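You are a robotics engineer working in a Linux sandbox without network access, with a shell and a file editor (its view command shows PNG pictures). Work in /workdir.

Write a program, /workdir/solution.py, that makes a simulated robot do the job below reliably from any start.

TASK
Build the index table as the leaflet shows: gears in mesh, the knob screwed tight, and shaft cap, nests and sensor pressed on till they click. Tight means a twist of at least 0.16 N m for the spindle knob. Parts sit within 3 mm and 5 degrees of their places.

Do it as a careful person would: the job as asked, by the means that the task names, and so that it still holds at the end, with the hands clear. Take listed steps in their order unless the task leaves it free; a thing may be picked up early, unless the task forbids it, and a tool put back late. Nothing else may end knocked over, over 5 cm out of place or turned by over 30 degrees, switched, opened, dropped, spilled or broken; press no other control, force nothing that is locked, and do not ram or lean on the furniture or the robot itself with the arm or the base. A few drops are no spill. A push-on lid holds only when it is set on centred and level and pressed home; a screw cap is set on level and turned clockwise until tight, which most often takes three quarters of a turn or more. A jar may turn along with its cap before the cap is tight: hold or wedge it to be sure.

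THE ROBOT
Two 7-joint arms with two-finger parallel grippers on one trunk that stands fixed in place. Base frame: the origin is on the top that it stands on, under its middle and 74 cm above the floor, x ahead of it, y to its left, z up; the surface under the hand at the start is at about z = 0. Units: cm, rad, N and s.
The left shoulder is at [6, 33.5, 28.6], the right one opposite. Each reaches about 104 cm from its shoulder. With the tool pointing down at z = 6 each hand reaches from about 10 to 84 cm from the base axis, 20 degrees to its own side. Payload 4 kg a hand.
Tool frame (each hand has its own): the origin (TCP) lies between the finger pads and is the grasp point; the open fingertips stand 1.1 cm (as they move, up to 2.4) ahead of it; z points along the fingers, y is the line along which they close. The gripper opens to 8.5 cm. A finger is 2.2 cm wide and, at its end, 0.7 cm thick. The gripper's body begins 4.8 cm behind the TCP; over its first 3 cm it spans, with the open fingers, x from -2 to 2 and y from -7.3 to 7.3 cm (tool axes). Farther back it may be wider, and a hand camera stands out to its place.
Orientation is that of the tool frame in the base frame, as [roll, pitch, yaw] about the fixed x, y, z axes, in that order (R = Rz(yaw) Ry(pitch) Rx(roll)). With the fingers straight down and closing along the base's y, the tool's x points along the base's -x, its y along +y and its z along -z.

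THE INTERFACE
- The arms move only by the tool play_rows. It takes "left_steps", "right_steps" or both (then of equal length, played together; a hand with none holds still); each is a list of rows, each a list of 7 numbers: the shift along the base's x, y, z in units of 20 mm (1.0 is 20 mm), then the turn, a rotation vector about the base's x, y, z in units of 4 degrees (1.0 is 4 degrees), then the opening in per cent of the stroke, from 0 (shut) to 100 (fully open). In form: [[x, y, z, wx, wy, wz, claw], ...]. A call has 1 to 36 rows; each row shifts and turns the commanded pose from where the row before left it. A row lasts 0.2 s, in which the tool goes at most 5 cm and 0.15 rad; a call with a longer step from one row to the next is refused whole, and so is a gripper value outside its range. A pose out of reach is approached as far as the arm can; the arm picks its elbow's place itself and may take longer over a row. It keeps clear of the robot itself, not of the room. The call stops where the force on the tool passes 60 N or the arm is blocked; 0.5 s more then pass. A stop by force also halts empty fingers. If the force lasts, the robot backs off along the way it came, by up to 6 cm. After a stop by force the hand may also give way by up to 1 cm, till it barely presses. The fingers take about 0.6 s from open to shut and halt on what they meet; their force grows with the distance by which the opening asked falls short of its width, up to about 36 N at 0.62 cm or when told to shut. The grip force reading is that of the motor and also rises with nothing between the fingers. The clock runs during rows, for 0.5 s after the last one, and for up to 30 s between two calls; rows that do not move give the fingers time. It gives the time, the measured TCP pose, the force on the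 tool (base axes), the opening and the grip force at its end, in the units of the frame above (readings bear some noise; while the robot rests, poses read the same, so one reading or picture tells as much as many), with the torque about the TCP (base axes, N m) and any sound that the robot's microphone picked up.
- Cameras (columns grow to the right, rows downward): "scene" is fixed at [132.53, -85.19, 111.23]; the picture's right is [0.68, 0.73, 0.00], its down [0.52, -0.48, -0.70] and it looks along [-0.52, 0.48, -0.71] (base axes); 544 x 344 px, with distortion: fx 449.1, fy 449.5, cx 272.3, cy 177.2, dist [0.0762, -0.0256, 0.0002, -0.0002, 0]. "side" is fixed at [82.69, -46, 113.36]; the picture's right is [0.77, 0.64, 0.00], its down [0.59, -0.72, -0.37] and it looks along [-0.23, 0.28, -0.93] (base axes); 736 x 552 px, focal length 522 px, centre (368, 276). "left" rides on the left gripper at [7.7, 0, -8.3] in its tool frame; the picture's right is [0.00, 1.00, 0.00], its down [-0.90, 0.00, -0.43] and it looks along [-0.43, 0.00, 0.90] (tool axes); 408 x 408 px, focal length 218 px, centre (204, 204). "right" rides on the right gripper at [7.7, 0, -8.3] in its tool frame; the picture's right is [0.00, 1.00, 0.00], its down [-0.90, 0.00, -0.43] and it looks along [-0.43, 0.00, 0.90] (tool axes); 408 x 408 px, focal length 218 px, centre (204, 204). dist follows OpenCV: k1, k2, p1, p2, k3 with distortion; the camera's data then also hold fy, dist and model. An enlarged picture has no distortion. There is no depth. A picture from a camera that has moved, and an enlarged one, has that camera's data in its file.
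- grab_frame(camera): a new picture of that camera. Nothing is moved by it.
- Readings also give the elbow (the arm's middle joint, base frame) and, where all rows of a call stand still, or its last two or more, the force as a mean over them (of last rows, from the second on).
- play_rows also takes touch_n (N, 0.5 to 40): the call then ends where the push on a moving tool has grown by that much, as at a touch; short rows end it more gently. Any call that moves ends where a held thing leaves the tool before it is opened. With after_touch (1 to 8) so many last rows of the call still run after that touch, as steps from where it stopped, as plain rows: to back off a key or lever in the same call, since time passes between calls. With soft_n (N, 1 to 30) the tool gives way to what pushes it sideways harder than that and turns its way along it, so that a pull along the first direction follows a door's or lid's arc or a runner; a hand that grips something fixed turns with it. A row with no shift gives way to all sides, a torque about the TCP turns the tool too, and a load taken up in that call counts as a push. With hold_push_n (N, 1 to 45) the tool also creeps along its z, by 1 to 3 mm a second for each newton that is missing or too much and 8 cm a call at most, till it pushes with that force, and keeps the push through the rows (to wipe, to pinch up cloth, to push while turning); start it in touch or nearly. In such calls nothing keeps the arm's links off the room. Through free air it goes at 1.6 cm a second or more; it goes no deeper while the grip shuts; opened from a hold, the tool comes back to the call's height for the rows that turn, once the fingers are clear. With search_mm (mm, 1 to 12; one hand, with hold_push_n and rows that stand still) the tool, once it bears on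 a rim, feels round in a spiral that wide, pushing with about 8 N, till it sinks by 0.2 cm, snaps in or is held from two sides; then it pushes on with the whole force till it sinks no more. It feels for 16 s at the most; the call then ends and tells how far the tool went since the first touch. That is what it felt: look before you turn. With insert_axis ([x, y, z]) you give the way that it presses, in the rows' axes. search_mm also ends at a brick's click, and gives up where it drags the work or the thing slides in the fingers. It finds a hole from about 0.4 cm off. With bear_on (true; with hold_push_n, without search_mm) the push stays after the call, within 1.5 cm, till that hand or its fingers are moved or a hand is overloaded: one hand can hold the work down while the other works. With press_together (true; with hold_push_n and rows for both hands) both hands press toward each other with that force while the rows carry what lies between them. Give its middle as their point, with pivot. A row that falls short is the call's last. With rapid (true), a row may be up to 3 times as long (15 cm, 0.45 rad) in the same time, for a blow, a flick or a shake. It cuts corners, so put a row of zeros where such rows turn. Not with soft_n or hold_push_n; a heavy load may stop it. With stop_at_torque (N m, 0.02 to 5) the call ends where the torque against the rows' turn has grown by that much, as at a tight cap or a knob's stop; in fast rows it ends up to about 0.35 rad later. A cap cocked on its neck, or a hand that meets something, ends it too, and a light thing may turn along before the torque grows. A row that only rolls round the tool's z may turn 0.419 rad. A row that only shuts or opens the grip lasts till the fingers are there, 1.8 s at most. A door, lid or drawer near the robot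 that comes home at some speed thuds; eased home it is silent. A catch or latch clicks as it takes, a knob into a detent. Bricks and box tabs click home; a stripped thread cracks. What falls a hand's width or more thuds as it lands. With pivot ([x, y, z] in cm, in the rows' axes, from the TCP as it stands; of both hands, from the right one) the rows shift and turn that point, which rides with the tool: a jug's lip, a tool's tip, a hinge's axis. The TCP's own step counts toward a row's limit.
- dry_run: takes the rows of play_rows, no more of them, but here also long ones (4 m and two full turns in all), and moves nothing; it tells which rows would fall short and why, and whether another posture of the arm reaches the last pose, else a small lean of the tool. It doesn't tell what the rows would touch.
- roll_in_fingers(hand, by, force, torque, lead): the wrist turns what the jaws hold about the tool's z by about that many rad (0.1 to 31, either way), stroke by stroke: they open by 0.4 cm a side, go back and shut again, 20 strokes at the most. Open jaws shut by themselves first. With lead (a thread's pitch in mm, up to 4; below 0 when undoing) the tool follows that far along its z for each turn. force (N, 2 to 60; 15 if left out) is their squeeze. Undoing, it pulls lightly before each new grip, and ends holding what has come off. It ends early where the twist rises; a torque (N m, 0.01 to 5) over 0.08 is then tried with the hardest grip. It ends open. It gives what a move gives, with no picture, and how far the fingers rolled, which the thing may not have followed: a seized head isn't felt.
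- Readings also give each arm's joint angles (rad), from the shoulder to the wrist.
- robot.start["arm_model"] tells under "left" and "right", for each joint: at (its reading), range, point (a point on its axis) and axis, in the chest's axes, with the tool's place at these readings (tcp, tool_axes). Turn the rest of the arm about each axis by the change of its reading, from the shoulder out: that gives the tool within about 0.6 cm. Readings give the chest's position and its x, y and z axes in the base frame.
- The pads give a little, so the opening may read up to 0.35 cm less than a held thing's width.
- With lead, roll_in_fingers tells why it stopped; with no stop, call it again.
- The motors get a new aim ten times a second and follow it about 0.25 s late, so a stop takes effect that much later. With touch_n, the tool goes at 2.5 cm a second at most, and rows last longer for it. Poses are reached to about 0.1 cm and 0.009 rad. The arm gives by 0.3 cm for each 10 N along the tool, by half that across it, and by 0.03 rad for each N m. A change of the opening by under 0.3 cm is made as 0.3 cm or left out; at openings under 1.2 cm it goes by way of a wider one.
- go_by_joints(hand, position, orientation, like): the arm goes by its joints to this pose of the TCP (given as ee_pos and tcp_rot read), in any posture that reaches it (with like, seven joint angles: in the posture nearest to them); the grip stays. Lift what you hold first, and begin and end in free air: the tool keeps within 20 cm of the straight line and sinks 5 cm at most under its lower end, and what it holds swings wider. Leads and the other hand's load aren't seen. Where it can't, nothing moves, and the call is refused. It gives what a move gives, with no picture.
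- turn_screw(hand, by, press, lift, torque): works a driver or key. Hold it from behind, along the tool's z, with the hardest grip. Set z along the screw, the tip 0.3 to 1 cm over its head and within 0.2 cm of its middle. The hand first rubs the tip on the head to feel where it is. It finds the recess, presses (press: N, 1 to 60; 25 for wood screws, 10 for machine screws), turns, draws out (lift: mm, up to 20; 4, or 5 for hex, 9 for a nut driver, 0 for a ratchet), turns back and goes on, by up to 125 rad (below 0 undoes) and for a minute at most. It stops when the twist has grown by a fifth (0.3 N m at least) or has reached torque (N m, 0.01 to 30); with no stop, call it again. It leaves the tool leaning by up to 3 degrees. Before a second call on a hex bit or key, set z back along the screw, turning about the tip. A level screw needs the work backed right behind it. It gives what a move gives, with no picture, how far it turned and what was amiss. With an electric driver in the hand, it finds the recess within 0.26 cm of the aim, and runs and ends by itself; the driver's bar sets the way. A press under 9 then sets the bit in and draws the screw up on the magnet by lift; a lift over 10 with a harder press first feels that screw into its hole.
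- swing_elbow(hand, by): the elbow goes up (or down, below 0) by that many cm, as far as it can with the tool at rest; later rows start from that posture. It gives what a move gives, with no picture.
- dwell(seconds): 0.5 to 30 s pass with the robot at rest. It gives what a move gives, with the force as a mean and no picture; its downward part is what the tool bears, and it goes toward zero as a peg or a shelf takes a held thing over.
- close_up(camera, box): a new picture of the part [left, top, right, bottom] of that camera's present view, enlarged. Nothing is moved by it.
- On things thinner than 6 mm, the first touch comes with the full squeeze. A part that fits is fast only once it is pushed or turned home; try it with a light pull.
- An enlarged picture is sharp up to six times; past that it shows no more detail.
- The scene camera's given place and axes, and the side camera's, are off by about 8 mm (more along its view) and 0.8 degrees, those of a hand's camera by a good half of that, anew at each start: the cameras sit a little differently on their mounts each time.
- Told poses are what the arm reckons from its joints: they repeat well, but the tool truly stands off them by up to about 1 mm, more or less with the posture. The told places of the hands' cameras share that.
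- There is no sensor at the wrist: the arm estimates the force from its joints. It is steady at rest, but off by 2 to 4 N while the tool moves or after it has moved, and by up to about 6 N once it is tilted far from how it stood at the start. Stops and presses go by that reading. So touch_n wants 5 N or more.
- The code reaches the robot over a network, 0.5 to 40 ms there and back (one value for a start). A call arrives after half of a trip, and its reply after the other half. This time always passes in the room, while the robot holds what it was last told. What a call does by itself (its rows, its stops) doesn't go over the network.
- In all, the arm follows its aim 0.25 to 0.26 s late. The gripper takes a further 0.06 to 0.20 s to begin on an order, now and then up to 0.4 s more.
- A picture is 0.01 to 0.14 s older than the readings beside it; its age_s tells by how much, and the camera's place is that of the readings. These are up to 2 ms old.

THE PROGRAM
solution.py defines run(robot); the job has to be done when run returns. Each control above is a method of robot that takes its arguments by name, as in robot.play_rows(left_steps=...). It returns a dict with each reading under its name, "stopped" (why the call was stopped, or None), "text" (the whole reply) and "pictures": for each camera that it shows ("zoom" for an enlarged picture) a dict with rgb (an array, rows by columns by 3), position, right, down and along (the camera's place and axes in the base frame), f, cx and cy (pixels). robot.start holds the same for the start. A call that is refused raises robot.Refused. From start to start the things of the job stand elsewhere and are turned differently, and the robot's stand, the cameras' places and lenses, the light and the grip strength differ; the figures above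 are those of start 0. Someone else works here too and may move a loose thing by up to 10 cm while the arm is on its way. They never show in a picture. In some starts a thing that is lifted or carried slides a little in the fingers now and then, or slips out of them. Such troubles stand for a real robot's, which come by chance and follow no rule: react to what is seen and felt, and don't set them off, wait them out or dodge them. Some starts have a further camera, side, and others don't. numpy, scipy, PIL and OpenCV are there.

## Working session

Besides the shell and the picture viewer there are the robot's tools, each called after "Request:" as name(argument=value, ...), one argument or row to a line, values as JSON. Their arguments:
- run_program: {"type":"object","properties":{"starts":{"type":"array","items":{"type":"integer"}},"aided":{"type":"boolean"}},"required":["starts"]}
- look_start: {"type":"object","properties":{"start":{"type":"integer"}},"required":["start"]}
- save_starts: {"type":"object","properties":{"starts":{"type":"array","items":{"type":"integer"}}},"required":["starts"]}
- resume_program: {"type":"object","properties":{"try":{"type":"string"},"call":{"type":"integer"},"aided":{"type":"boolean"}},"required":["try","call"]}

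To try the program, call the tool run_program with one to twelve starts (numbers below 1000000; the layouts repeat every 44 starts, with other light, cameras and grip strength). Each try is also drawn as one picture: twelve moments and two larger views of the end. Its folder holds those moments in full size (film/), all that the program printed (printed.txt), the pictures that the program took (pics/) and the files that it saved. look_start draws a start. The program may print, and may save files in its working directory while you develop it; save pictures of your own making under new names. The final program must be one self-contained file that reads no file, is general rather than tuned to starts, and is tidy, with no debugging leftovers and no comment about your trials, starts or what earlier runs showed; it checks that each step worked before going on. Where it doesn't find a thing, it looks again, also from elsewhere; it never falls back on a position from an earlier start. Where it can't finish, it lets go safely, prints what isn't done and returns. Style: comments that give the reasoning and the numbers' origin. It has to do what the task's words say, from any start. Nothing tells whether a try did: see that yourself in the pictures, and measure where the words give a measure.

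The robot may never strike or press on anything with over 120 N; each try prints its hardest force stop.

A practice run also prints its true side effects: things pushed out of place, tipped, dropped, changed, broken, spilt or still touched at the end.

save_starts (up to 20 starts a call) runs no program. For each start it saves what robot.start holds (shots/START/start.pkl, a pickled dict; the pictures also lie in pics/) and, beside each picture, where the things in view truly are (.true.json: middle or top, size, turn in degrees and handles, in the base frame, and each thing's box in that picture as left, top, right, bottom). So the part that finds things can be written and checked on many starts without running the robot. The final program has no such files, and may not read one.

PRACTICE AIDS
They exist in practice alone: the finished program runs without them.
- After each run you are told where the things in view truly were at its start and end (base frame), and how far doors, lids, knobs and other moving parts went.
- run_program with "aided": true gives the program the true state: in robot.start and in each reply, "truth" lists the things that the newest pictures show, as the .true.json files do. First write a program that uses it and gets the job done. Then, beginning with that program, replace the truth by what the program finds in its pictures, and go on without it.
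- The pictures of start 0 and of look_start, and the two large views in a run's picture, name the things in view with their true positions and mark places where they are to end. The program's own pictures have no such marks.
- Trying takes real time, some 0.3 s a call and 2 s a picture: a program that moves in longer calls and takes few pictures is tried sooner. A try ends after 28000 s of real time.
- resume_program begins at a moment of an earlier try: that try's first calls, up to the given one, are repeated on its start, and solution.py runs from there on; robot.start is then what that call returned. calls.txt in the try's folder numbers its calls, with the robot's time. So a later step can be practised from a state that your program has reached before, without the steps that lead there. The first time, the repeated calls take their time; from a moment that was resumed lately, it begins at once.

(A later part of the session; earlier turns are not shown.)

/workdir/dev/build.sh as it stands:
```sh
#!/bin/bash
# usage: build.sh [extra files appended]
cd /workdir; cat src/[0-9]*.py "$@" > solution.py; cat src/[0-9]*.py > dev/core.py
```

```bash
cd /workdir && cat src/50_look.py src/10_head.py
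```

```text
# ---------------------------------------------------------------- measuring and searching

def calibration_stands(arm):
    """Three poses over the spindle, as far turned from each other as can be, and one a step aside."""
    plate = arm.bench.plate
    toward = (arm.chain.shoulder - plate.at) * (1, 1, 0)
    toward /= norm(toward)
    headings = np.arctan2(toward[1], toward[0]) + span(2.2, 0.1)
    stands = []
    for back in (0, 4, 8, 12, 16):
        place = plate.at + back * toward + 18 * UP
        free = headings[arm.rate(place, fingers_down(headings), 0 * UP, [FULL_GAP]) > -1]
        if len(free) and np.ptp(free) > 2:
            stands = [Pose(place, fingers_down(heading)) for heading in free[[0, len(free) // 2, -1]]]
            break
    if not stands:
        raise Trouble(f"the {arm.side} hand can't get over the plate")
    stands.sort(key=lambda pose: arm.chain.inverse(pose.at, pose.axes)[0][0, 6] * -arm.joints[6])
    steps = 9 * ring(1, 0)[:, 0] + 4 * UP
    worth = arm.rate(stands[-1].at + steps, stands[-1].axes, 0 * UP, [FULL_GAP]) + 0.02 * steps @ stands[-1].axes[:, 0]
    return stands + [stands[-1].moved(steps[worth.argmax()])] * int(worth.max() > -np.inf)


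def calibrate(arm):
    """Measures the plate and the camera's mount together. Turning the hand about its own axis
    moves the mount's error round the plate, which stays."""
    plate = arm.bench.plate
    sightings = []

    def misfit(values):
        errors = []
        for view, points, pixels in sightings:
            view.mount(values[:6])
            errors.append((view.pixel(arm.bench.plate.moved(values[6:9], values[9:])(points)) - pixels).ravel())
        # A camera sits within about 0.4 and 0.008 of its told place, the bench within 0.1 of level 0.
        spread = (0.4, 0.4, 0.4, 0.008, 0.008, 0.008, 3, 3, 0.05, 0.002, 0.002, 0.1)
        return np.r_[np.concatenate(errors), 2 * values / spread]

    def sight(view, wire, pose):
        if view.support(wire, pose) > SURE:
            placed = placed_wire(wire, pose)
            shown = view.shown(placed)
            sightings.append((view, wire[shown, 0], view.pixel(placed[shown, 0])))
            return True
        return False

    good = 0
    for stand in calibration_stands(arm):
        arm.travel(stand)
        view = arm.zoom(plate((1.5, 0, PLATE_TOP)), 15)
        view.solids = []        # the plate's rough place must not hide its true edges
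        pose = match_plate(view, plate)
        if not sight(view, PLATE_WIRE, pose):
            continue
        view = arm.zoom(pose(SPINDLE_TOP * UP), 2.5)
        wire = np.vstack([SPINDLE_WIRE, flanks(0.595, 8.0, 10.3, pose.inverse()(view.pose.at))])
        pose = view.search(wire, [pose], 0.4, 0.02)
        good += sight(view, wire, view.refine(wire, pose, (0.1, 0.1, *[FIXED] * 4)))
        fit = least_squares(misfit, np.zeros(12), x_scale="jac")
        arm.mount, plate = fit.x[:6], arm.bench.plate.moved(fit.x[6:9], fit.x[9:])
    if good < 3:
        raise Trouble(f"the {arm.side} camera doesn't make out the plate")
    arm.plate = plate


def open_bench(view, bench):
    """The pixels in which bare bench or a new part is to be expected."""
    known = [part.balls() for part in bench.parts]
    spindle = [[*bench.plate((0, 0, z)), 1.0] for z in range(3, 13)]
    solids = [solid + (0, 0, 0, 0.5) for solid in bench.solids()]
    pixels = grid(*map(np.arange, view.size[::-1]))[:, ::-1]
    on_bench = bench.inset(view.ground(pixels, 0)).reshape(view.size[::-1]) > 1
    return on_bench & view.open_pixels(0, np.vstack([view.balls, spindle, *known]) + (0, 0, 0, 0.35), solids)


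def blobs(view, clear):
    """Coloured patches among the clear pixels, the widest first: colour, pixel, width in cm."""
    found, block = [], np.ones((3, 3))
    for colour in dict.fromkeys(kind.colour for kind in KINDS):
        # Closing joins up a ring's glints, opening drops the fringes along other things' edges.
        mask = cv2.morphologyEx((view.coloured(colour) & clear).astype(np.uint8), cv2.MORPH_CLOSE, block)
        _, _, stats, centres = cv2.connectedComponentsWithStats(cv2.morphologyEx(mask, cv2.MORPH_OPEN, block))
        for (left, top, wide, high, area), centre in zip(stats[1:], centres[1:]):
            scale = view.scale(view.ground(centre, 1.0))
            if area > max(0.8 * scale ** 2, 0.2 * max(wide, high) ** 2):    # the cap covers 2.5 square cm
                found.append((colour, np.array([left + wide / 2, top + high / 2]) - 0.5, max(wide, high) / scale))
    return sorted(found, key=lambda blob: -blob[2])


def identify(arm, view, colour, pixel, width):
    """The part that a blob of a wide picture shows, from an enlarged one; None if none fits."""
    kinds = [kind for kind in KINDS if kind.colour == colour and 0.9 * kind.radius < width < 4 * kind.radius + 3]
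    if not kinds:
        return None
    close = arm.zoom(view.ground(pixel, 1.0), 1.2 * max(kind.radius + kind.height / 2 for kind in kinds) + 1)

    def guess(kind, yaw=0.0, tilt=0.0):
        level = kind.lift(tilt) if tilt else 0.8 * kind.body[0][1]
        return kind.resting(view.ground(pixel, level) * (1, 1, 0), yaw, tilt)

    fits, kind = {kind: match_part(close, guess(kind), 1.0 + 0.3 * kind.radius) for kind in kinds}, arm.bench.wanted
    if kind in kinds and arm.bench.missing([kind]) and max(fit for _, fit in fits.values()) < 0.8:
        ways = [(0.0, 0.0), (0.0, 0.2)] if kind.wide else WAYS
        part, fit = match_best(close, [guess(kind, *way) for way in ways], 1.0 + 0.3 * (kind.radius + kind.height))
        fits[kind] = part, fit * convincing(close, part)
    part, fit = max(fits.values(), key=lambda each: each[1])
    return part if fit > SURE else None


def take_stock(arm):
    """Brings the list of loose parts up to date with a wide picture, which it gives back."""
    view, bench = arm.look(), arm.bench
    clear = open_bench(view, bench)
    if clear.mean() > 0.05:
        view.balance(clear)
        arm.bench_tint = view.bench_tint
    for part in bench.loose:
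        if view.sees(part.face()).all() and view.sample(view.coloured("bench"), part.face()).mean() > 0.7:
            bench.forget(part)
    for colour, pixel, width in blobs(view, open_bench(view, bench)):
        spot = view.ground(pixel, 1.0)
        if any(norm((spot - part.middle)[:2]) < part.kind.radius for part in bench.loose):
            continue
        part = identify(arm, view, colour, pixel, width)
        if part:
            bench.loose = [p for p in bench.loose if norm(p.spot - part.spot) > p.kind.radius] + [part]
    return view


def search_top(arm, middle, radius):
    """Looks for the wanted part on a flat top; on one not twice as wide it can only lie flat. Grey on
    grey makes no blob, so its wire is tried wherever its colour shows and there is room for it.
    Its own post leaves it room, as it may be caught on that."""
    bench, kind = arm.bench, arm.bench.wanted
    at_home = Part(kind, bench.plate * next(seat for seat in SEATS if seat not in bench.filled).pose(bench.turn))
    shifts = grid(span(radius, 0.2), span(radius, 0.2), [0.0])
    foot, core = (bench.distance(middle + shifts + height * UP, at_home) for height in (0.1, kind.radius))
    shifts = shifts[(np.abs(foot - 0.1) < 0.03) & (core > 0.5 * kind.radius)]
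    if not len(shifts):
        return
    view = arm.zoom(middle, radius + 1 + kind.radius * (radius < 3))
    shifts = shifts[view.sees(middle + shifts + UP)]
    view.balls, guesses = view.balls[:0], []
    for yaw, tilt in WAYS if radius > 2 * kind.radius else WAYS[:2]:
        guess = kind.resting(middle, yaw, tilt)
        coloured = shifts[view.sample(view.coloured(kind.colour), guess.face() + shifts[:, None]).mean(1) > 0.4]
        if len(coloured):
            poses = [kind.resting(middle, yaw + aside, tilt).pose for aside in (0, 0.3, -0.3)]
            guesses.append(Part(kind, view.scan(guess.wire, poses, coloured, 0.2)))
    part, fit = match_best(view, guesses, 0.3) if guesses else (None, 0.0)
    if fit > SURE - 0.15:
        view = arm.zoom(part.middle, kind.reach + 1)
        part, fit = match_best(view, [part, part.flipped()], 0.3)
        if fit > SURE + 0.05 and convincing(view, part):
            bench.loose.append(part)


def visible(camera, points, balls, solids):
    """Which points a hand camera shows well: off the picture's rim, near and not too flat."""
    local, rays = camera.inverse()(points), points - camera.at
    good = (np.abs(local[:, :2]).max(1) < 0.85 * local[:, 2]) & (norm(rays) < 62) & (-rays[:, 2] > 0.6 * norm(rays))
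    good[good] = in_sight(camera.at, points[good], balls, solids)
    return good


def best_lookout(arm, cells, worth, random):
    """Among random poses the one from which the arm's camera shows the most of the cells' worth."""
    count, bench = 250, arm.bench
    target = cells[random.choice(len(cells), count, p=worth / worth.sum())]
    places = target + random.normal(size=(count, 3)) * (14, 14, 0) + random.uniform(20, 40, (count, 1)) * UP
    toward = arm.chain.shoulder - places
    headings = np.arctan2(toward[:, 1], toward[:, 0]) + random.uniform(-1.5, 1.5, count)
    axes = fingers_down(headings, random.uniform(-0.9, 0.3, count))
    joints, fine = arm.chain.inverse(places, axes)
    fine &= (arm.clearance(joints, arm.in_tool(), TALLEST) > (HAND_ROOM + 1, LINK_ROOM)).all(1)
    fine &= np.abs(joints[:, 6]) < SWIVEL
    fine &= joints[:, 0] * np.sign(arm.chain.shoulder[1]) < PAST_TRUNK
    fixed, solids, best = np.vstack([TRUNK, arm.other.balls_at_rest()]), bench.solids(), (0.0, None)
    for k in np.flatnonzero(fine):
        pose = Pose(places[k], axes[k])
        balls = np.vstack([fixed, arm.chain.balls(joints[k], hand_balls(arm.gap))[0]]) + (0, 0, 0, 1)
        gain = worth[visible(arm.camera(pose), cells, balls, solids)].sum()
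        gain /= 4 + np.abs(joints[k] - arm.joints).max()
        if gain > best[0]:
            best = (gain, pose)
    return best


"""Builds the index table in the leaflet's order: bearing, large gear, small gear, shaft cap,
index disc, collar, spindle knob, four nests, position sensor.

The bolted base plate and the leaflet are found in the first pictures. Each hand camera is then
calibrated on the plate, because its told place is some 5 mm off and the parts fit with 0.4 mm
of play. Parts are found and measured by fitting their known edges to enlarged pictures. A part
is set on with the fingers straight down; one that no arm can take so, or that has fallen over,
is first moved with the fingers leaning. A step counts as done once its part is seen in place
and, where there is one, its click was heard or its twist reached; else it is tried anew from
wherever the part now lies. Lengths are in cm, angles in rad, forces in N.
"""
import re
from dataclasses import dataclass, field
from functools import lru_cache, partial
from itertools import product

import cv2
import numpy as np
from scipy.optimize import least_squares
from scipy.sparse.csgraph import dijkstra
from scipy.spatial.transform import Rotation

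UP = np.array([0.0, 0.0, 1.0])


class Trouble(Exception):
    """A step did not work out."""


class Refusal(Trouble):
    """The robot would not make a move."""


class Missing(Trouble):
    """A part is nowhere to be seen."""


class Cramped(Trouble):
    """No hand gets to a place with the room that it is to keep."""


def report(trouble):
    print(f"Note: {trouble}.")


# ---------------------------------------------------------------- geometry

def spin(axis, angle):
    """Rotation matrices about a unit axis, for one angle or an array of them."""
    x, y, z = axis
    cross = np.array([[0.0, -z, y], [z, 0.0, -x], [-y, x, 0.0]])
    angle = np.asarray(angle, float)[..., None, None]
    return np.eye(3) + np.sin(angle) * cross + (1 - np.cos(angle)) * (cross @ cross)


def wrap(angle, period=2 * np.pi):
    return (angle + period / 2) % period - period / 2


def norm(vectors):
    return np.linalg.norm(vectors, axis=-1)


def grid(*axes):
    return np.stack(np.meshgrid(*axes, indexing="ij"), -1).reshape(-1, len(axes))


def span(half, step):
    return np.arange(-round(half / step), round(half / step) + 1) * step


@dataclass
class Pose:
    at: np.ndarray
    axes: np.ndarray = field(default_factory=lambda: np.eye(3))

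    @staticmethod
    def flat(x, y, z=0.0, yaw=0.0):
        return Pose(np.array([x, y, z], float), spin(UP, yaw))

    def __call__(self, points):
        return np.asarray(points, float) @ self.axes.T + self.at

    def __mul__(self, other):
        return Pose(self(other.at), self.axes @ other.axes)

    def inverse(self):
        return Pose(-self.at @ self.axes, self.axes.T)

    def moved(self, shift, turn=(0, 0, 0)):
        """Shifted, and turned about its own origin, both in the outer frame's axes."""
        return Pose(self.at + shift, Rotation.from_rotvec(turn).as_matrix() @ self.axes)

    def spun(self, angles):
        return [self * Pose.flat(0, 0, 0, angle) for angle in angles]

    @property
    def yaw(self):
        return np.arctan2(-self.axes[0, 1], self.axes[1, 1])

    @property
    def tilt(self):
        return np.arccos(np.clip(self.axes[2, 2], -1, 1))


def fingers_down(heading, lean=0.0):
    """Tool axes with the hand camera looking toward the heading. A lean above 0 swings the
    fingertips that way and the camera down; the fingers always close along a level line."""
    return spin(UP, heading) @ spin((0, 1, 0), -np.asarray(lean)) @ np.diag([-1.0, 1.0, -1.0])


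def box(low, high):
    """A convex solid as rows of (outward normal, offset)."""
    return np.c_[np.vstack([np.eye(3), -np.eye(3)]), np.r_[high, -np.array(low, float)]]


def placed_solid(solid, pose):
    normals = solid[:, :3] @ pose.axes.T
    return np.c_[normals, solid[:, 3] + normals @ pose.at]


# ---------------------------------------------------------------- what the things look like
# A wire is a set of samples on a thing's sharp edges: for each its point, its tangent and the
# direction from which it can be seen. All sizes were measured in calibrated close-ups.

def ring(radius, z, centre=(0, 0), outward=0.0, upward=1.0):
    angle = np.linspace(0, 2 * np.pi, int(np.clip(24 * radius, 16, 72)), endpoint=False)
    out = np.c_[np.cos(angle), np.sin(angle), 0 * angle]
    return np.stack([radius * out + [*centre, z], np.cross(UP, out), outward * out + upward * UP], 1)


def line(start, end, count, facing=UP):
    start, along = np.array(start, float), np.subtract(end, start)
    points = start + along * ((np.arange(count) + 1) / (count + 1))[:, None]
    return np.stack(np.broadcast_arrays(points, along / norm(along), np.array(facing, float)), 1)


def outline(corners, z, count):
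    return np.vstack([line((*a, z), (*b, z), count) for a, b in zip(corners, np.roll(corners, -1, 0))])


def square(half, z):
    return outline(half * np.array([(1, 1), (-1, 1), (-1, -1), (1, -1)]), z, 8)


def flanks(radius, low, high, eye):
    """The outline of a cylinder round the z axis as seen from the eye."""
    middle, half = np.arctan2(eye[1], eye[0]), np.arccos(min(radius / norm(eye[:2]), 1))
    feet = [spin(UP, middle + side * half)[:, 0] * radius for side in (1, -1)]
    return np.vstack([line(foot + low * UP, foot + high * UP, 10, eye * (1, 1, 0)) for foot in feet])


def placed_wire(wire, pose):
    moved = wire @ pose.axes.T
    moved[:, 0] += pose.at
    return moved


def tooth(flank, z, samples, facing=UP):
    """Both flanks of a tooth on the x axis; flank lists (radius, half width) from the root to the tip."""
    return np.vstack([line((r0, side * w0, z), (r1, side * w1, z), samples, facing)
                      for side in (1, -1) for (r0, w0), (r1, w1) in zip(flank, flank[1:])])


def repeated(count, *wires, first=0.0):
    """So many copies of the wires round the z axis."""
    return np.vstack([wire @ spin(UP, first + 2 * np.pi * k / count).T for k in range(count) for wire in wires])


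LARGE_TEETH, SMALL_TEETH = 44, 14
PEGS = np.array([(5.3, 0.0), (0.0, 5.3), (-5.3, 0.0), (0.0, -5.3)])
SHAFT = (7.3, 0.0)      # in the plate's frame: origin under the spindle, x toward the short shaft
STUD = (-7.5, -6.0)
PLATE_TOP, SPINDLE_TOP, SHAFT_TOP, STUD_TOP = 3.0, 11.6, 6.05, 4.52
PLATE_CORNERS = np.array([(-9.25, -7.73), (12.23, -7.73), (12.23, 7.73), (-9.25, 7.73)])
BENCH_LOW, BENCH_HIGH = np.array([-61.5, -33.5]), np.array([68.5, 46.5])
PLATE_MARKS = np.vstack([
    *(ring(0.34, 3.04, screw) for screw in [(-8.3, 6.8), (11.3, 6.8), (11.3, -6.8)]),
    ring(1.18, 3.76, SHAFT, -1, 0), ring(1.18, PLATE_TOP, SHAFT, 1, 0),
    ring(0.3, SHAFT_TOP, SHAFT), ring(0.5, STUD_TOP, STUD), ring(0.3, SPINDLE_TOP)])
PLATE_WIRE = np.vstack([outline(PLATE_CORNERS, PLATE_TOP, 20), PLATE_MARKS])
SPINDLE_WIRE = np.vstack([ring(0.3, SPINDLE_TOP), ring(0.595, 10.39, outward=1, upward=0.2)])
PLATE_SOLIDS = [box((-9.5, -8, -1), (12.5, 8, PLATE_TOP)), box((-11.7, -3.3, -1), (14.7, 3.3, 0.6)),
                box((5.4, 7, -1), (9.2, 14, 3.6))]      # body, feet, motor
PLATE_FEET = [(-10.6, 0, 0.6), (13.6, 0, 0.6)]       # the middles of what stands out from under the body
PLATE_POSTS = [(0, 0, 0.6, SPINDLE_TOP), (*SHAFT, 0.4, SHAFT_TOP), (*SHAFT, 1.2, 3.8),
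               (*STUD, 0.6, STUD_TOP), (*STUD, 1.2, 3.5)]       # x, y, radius, top
WALLS = [np.array([[1, 0, 0, BENCH_LOW[0] - 2]]), np.array([[0, -1, 0, -BENCH_HIGH[1] - 2]])]

# The leaflet is a board 42 wide that leans back by 19.3 over a height of 26.5.
LEAFLET_CORNERS = np.array([(-21, -9.65, 0), (21, -9.65, 0), (21, 9.0, 26.5), (-21, 9.0, 26.5)])
LEAFLET_FRONT = np.array([0, -26.5, 18.65]) / np.hypot(26.5, 18.65)
LEAFLET_SOLID = np.vstack([box((-21, -9.65, -1), (21, 9.65, 26.5)),
                           [*LEAFLET_FRONT, LEAFLET_FRONT @ LEAFLET_CORNERS[0]]])
LEAFLET_WIRE = np.vstack([line(a, b, 30, LEAFLET_FRONT)
                          for a, b in zip(LEAFLET_CORNERS, np.roll(LEAFLET_CORNERS, -1, 0))])

# Colours as the (lowest, highest) log ratios red : green and blue : green, counted from the
# bench top's own; that takes out each camera's brightness and colour cast.
COLOURS = {"grey": ((0.14, -0.06), (0.40, 0.32)), "yellow": ((0.15, -2.5), (0.65, -0.13)),
           "red": ((0.55, -0.6), (3.0, 0.4)), "blue": ((-2.5, 0.36), (0.08, 1.3)),
           "teal": ((-2.5, 0.03), (-0.08, 0.30)), "bench": ((-0.1, -0.1), (0.1, 0.08)),
           "room": ((-0.9, -2.5), (0.12, -0.25))}


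SURE = 0.6      # the share of a wire on edges from which a fit is believed
ON_SIDE, UPSIDE_DOWN = np.pi / 2, np.pi
# The ways a small part may lie, as (heading, tilt): on either end, or at any tilt, as it may lean on something.
WAYS = [(0.0, 0.0), (0.0, UPSIDE_DOWN), *product(np.arange(6) * np.pi / 3, ON_SIDE + span(1.4, 0.2))]


@dataclass(frozen=True, eq=False)
class Kind:
    name: str
    colour: str
    wire: np.ndarray
    body: tuple             # stacked cylinders as (radius, top), from the foot up
    width: float            # where the fingers take it
    floor: float            # the fingertips stay above this height
    period: float = 0.0     # turn after which it looks the same; 0 for a round part
    count: int = 1
    hidden: tuple = ()      # the further edges that show once it has fallen over
    bright: float = 0.0     # up to this height its side mirrors the bench, and has no outline

    @property
    def radius(self):
        return self.body[0][0]

    @property
    def height(self):
        return self.body[-1][1]

    @property
    def wide(self):
        """A wide part doesn't fall over, but it may come to lean."""
        return self.radius > 3

    @property
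    def reach(self):
        return np.hypot(self.radius, self.height / 2)

    def all_round(self, eye):
        """Its wire from any side."""
        sides = [] if self.wide else [flanks(self.width / 2, self.bright + 0.2, self.height - 0.2, eye)]
        return np.vstack([self.wire, *self.hidden, *sides])

    def lift(self, tilt):
        """The height of its middle over its lowest point."""
        return self.radius * abs(np.sin(tilt)) + self.height / 2 * abs(np.cos(tilt))

    def resting(self, spot, yaw=0.0, tilt=0.0, roll=0.0):
        """The part with its middle over a spot of what it rests on, its top tilted toward the yaw,
        and rolled about its own axis."""
        axes = spin(UP, yaw) @ spin((0, 1, 0), tilt) @ spin(UP, roll)
        return Part(self, Pose(spot + self.lift(tilt) * UP - self.height / 2 * axes[:, 2], axes))


def peg_wire(eye):
    """A peg of the disc, in the frame of the nest that goes on it."""
    return np.vstack([ring(0.3, 0.73), flanks(0.39, 0.1, 0.6, eye)])


def underside(*radii):
    return np.vstack([ring(radius, 0.0, upward=-1) for radius in radii])


def hoop(radius, z):
    """An edge round a part's side."""
    return ring(radius, z, outward=1, upward=0)


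BEARING = Kind("bearing", "grey", np.vstack([ring(r, 1.0) for r in (1.8, 1.44, 0.945, 0.72)]),
               ((1.8, 1.0),), 3.6, 0.0, hidden=(underside(1.8, 1.44, 0.945, 0.72), hoop(1.8, 0.0), hoop(1.8, 1.0)))
LARGE_GEAR = Kind("large gear", "grey", np.vstack([
    repeated(LARGE_TEETH, tooth([(5.2, 0.25), (5.5, 0.17), (5.75, 0.08)], 0.9, 1), first=np.pi / LARGE_TEETH),
    ring(1.7, 3.1, outward=0.6), square(1.0, 5.1), ring(0.65, 5.1)]),
    ((5.75, 0.9), (1.7, 3.1), (1.42, 5.1)), 3.4, 1.1, np.pi / 2)
SMALL_FLANK = [(1.45, 0.176), (1.75, 0.17), (2.01, 0.065)]
SMALL_GEAR = Kind("small gear", "yellow", np.vstack([
    repeated(SMALL_TEETH, tooth(SMALL_FLANK, 1.4, 2)), ring(0.44, 1.4)]),
    ((2.0, 1.4),), 4.0, 0.0, 2 * np.pi / SMALL_TEETH, hidden=(underside(0.44), repeated(
        SMALL_TEETH, tooth(SMALL_FLANK, 0.0, 2, -UP), *(tooth(SMALL_FLANK[1:], z, 2, (1, 0, 0)) for z in (0.0, 1.4)),
        *(line((2.01, y, 0.0), (2.01, y, 1.4), 2, (1, 0, 0)) for y in (0.065, -0.065)))))
CAP = Kind("shaft cap", "blue", np.vstack([
    ring(0.75, 1.4), ring(0.9, 1.25, outward=1), ring(0.9, 0.0, outward=1, upward=-0.1)]),
    ((0.9, 1.4),), 1.8, 0.0, hidden=(underside(0.9, 0.515), hoop(0.9, 1.25)))
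PEG_TOPS = np.vstack([ring(0.3, 1.53, peg) for peg in PEGS])
DISC = Kind("index disc", "red", np.vstack([ring(7.5, 0.78), ring(2.06, 2.3), square(1.046, 2.3), PEG_TOPS]),
    ((7.5, 0.8), (2.06, 2.3)), 4.1, 0.8, np.pi / 2)
COLLAR = Kind("collar", "yellow", np.vstack([ring(1.6, 1.05), ring(0.72, 1.05), ring(0.64, 0.97, outward=-1)]),
              ((1.6, 1.05),), 3.2, 0.0, hidden=(underside(1.6, 0.72), hoop(1.6, 0.0), hoop(1.6, 1.05)))
# The knob's foot is fluted. A ring fits that only roughly, so it counts half, and the bore twice.
KNOB = Kind("spindle knob", "grey", np.vstack([ring(1.4, 1.9), ring(1.59, 1.7, outward=1)]), ((1.6, 1.9),), 3.2, 0.0,
            hidden=(underside(1.6)[::2], hoop(1.6, 0.0)[::2], hoop(1.6, 1.7), underside(0.51, 0.51)))
NEST = Kind("nest", "grey", np.vstack([ring(2.0, 1.8), ring(1.68, 1.8), ring(0.43, 0.72, outward=-1)]),
            ((2.0, 1.8),), 4.0, 0.25, count=4, hidden=(underside(2.0, 0.515), hoop(2.0, 0.0), hoop(2.0, 1.8)))
SENSOR = Kind("position sensor", "teal", np.vstack([
    ring(0.75, 4.6), ring(0.9, 4.45, outward=1), ring(0.9, 3.35, outward=1, upward=-0.1),
    ring(1.0, 1.0, outward=1, upward=0), ring(1.0, 0.0, outward=1, upward=-0.1)]),
    ((1.0, 4.6),), 1.8, 2.0, hidden=(underside(1.0, 0.71), hoop(0.9, 4.45)), bright=3.2)
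# What of the wide parts looks the same at any turn; blurred, the teeth make a ring.
RIMS = {LARGE_GEAR: np.vstack([ring(5.4, 0.9), ring(1.7, 3.1, outward=0.6), ring(0.65, 5.1)]),
        DISC: np.vstack([ring(7.5, 0.78), ring(2.06, 2.3)])}
KINDS = [BEARING, LARGE_GEAR, SMALL_GEAR, CAP, DISC, COLLAR, KNOB, NEST, SENSOR]


@dataclass(eq=False)
class Part:
    kind: Kind
    pose: Pose

    @property
    def middle(self):
        return self.pose(self.kind.height / 2 * UP)

    @property
    def flat(self):
        """Whether it lies on one of its ends, with its rim off level by less than 0.2."""
        return np.sin(self.pose.tilt) * max(self.kind.radius, 2) < 0.2

    @property
    def yaw(self):
        return self.pose.yaw if self.flat else np.arctan2(self.pose.axes[1, 2], self.pose.axes[0, 2])

    @property
    def tilt(self):
        return UPSIDE_DOWN * round(self.pose.tilt / UPSIDE_DOWN) if self.flat else self.pose.tilt

    @property
    def roll(self):
        return 0.0 if self.flat else np.arctan2(self.pose.axes[2, 1], -self.pose.axes[2, 0])

    @property
    def frame(self):
        """Its pose without the roll: y is level."""
        return self.pose * Pose.flat(0, 0, 0, -self.roll)

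    @property
    def spot(self):
        """The point under its middle of what it rests on."""
        return self.middle - self.kind.lift(self.tilt) * UP

    @property
    def wire(self):
        return self.kind.all_round if self.tilt else self.kind.wire

    @property
    def width(self):
        """Between the pads, with its pose given in the tool's frame: it may be held by its two ends."""
        return self.kind.height if abs(self.pose.axes[1, 2]) > 0.7 else self.kind.width

    def flipped(self):
        """Turned end for end."""
        return self.kind.resting(self.spot, self.yaw + np.pi, UPSIDE_DOWN - self.tilt)

    def settled(self):
        """As it comes to rest when it is let go on the bench."""
        return self.kind.resting(self.spot * (1, 1, 0), self.yaw, ON_SIDE * round(self.tilt / ON_SIDE), self.roll)

    def face(self):
        """Points on its upper side that have the colour of its kind; upright faces may mirror the bench."""
        radius, top = self.kind.body[0]
        if np.sin(self.tilt) < 0.6:
            return self.pose(ring(0.65 * radius, top * (self.tilt < ON_SIDE))[:, 0])
        return self.frame(line((-0.95 * radius, 0, self.kind.bright), (-0.95 * radius, 0, top), 8)[:, 0])

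    def posts(self):
        """Upright cylinders (x, y, radius, top) that enclose it."""
        if self.tilt:
            return [(*self.middle[:2], self.kind.reach, 2 * self.middle[2] - self.spot[2])]
        return [(*self.pose.at[:2], radius, self.pose.at[2] + top) for radius, top in self.kind.body]

    def balls(self):
        """Balls (x, y, z, radius) that enclose it; a slim part gets a row of them, a wide one rings."""
        if not self.kind.wide:
            count = max(round(0.7 * self.kind.height / self.kind.radius), 1)
            heights = (np.arange(count) + 0.5) * self.kind.height / count
            return np.c_[self.pose(np.outer(heights, UP)), np.full(count, np.hypot(self.kind.radius, heights[0]))]
        rims = np.vstack([ring(self.kind.radius - 1, 0.5)[::4, 0], ring(self.kind.radius - 3.2, 0.5)[::8, 0]])
        return np.vstack([np.c_[self.pose(rims), np.full(len(rims), 1.4)], [*self.middle, 3.0]])


@dataclass(eq=False)
class Seat:
    """Where a part belongs, in the plate's frame, and the top of the post that it goes on."""
    kind: Kind
    home: Pose      # with the table square to the plate
    post_top: float

    def pose(self, turn):
        """With the table turned."""
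        if self.kind is SMALL_GEAR:
            return self.home * Pose.flat(0, 0, 0, -turn * LARGE_TEETH / SMALL_TEETH)
        return Pose.flat(0, 0, 0, turn * (self.kind in (LARGE_GEAR, DISC, NEST))) * self.home


# The leaflet's steps; each height is that of the shoulder or the part that it rests on.
GEAR_SEAT = Seat(LARGE_GEAR, Pose.flat(0, 0, 4.0), SPINDLE_TOP)
DISC_SEAT = Seat(DISC, Pose.flat(0, 0, 7.1), SPINDLE_TOP)
NEST_SEATS = [Seat(NEST, Pose.flat(*peg, 7.9), 8.65) for peg in PEGS]
SEATS = [Seat(BEARING, Pose.flat(0, 0, PLATE_TOP), SPINDLE_TOP), GEAR_SEAT,
         Seat(SMALL_GEAR, Pose.flat(*SHAFT, 3.8), SHAFT_TOP), Seat(CAP, Pose.flat(*SHAFT, 5.3), SHAFT_TOP), DISC_SEAT,
         Seat(COLLAR, Pose.flat(0, 0, 9.4), SPINDLE_TOP), Seat(KNOB, Pose.flat(0, 0, 10.45), SPINDLE_TOP),
         *NEST_SEATS, Seat(SENSOR, Pose.flat(*STUD, 3.5), STUD_TOP)]
```

```bash
cd /workdir && dev/build.sh && python dev/undef.py dev/core.py | tail -3; cmp solution.py dev/core.py && wc -l solution.py && grep -n "open(\|import \|DROP\|truth\|aided" solution.py; cp solution.py /tmp/solution_v11.py; rm -rf /tmp/src_v11; cp -r src /tmp/src_v11
```

```text
unused globals ['run']
unused methods []
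long []
2000 solution.py
12:import re
13:from dataclasses import dataclass, field
14:from functools import lru_cache, partial
15:from itertools import product
17:import cv2
18:import numpy as np
19:from scipy.optimize import least_squares
20:from scipy.sparse.csgraph import dijkstra
21:from scipy.spatial.transform import Rotation
1478:BEARING_DROP = 2.0              # the palm would meet the spindle, so the bearing slides the last bit
1652:                part = Part(kind, arm.plate * seat.pose(self.bench.turn).moved(BEARING_DROP * (kind is BEARING) * UP))
1830:        kind, lowest = seat.kind, BEARING_DROP * (seat.kind is BEARING)
```

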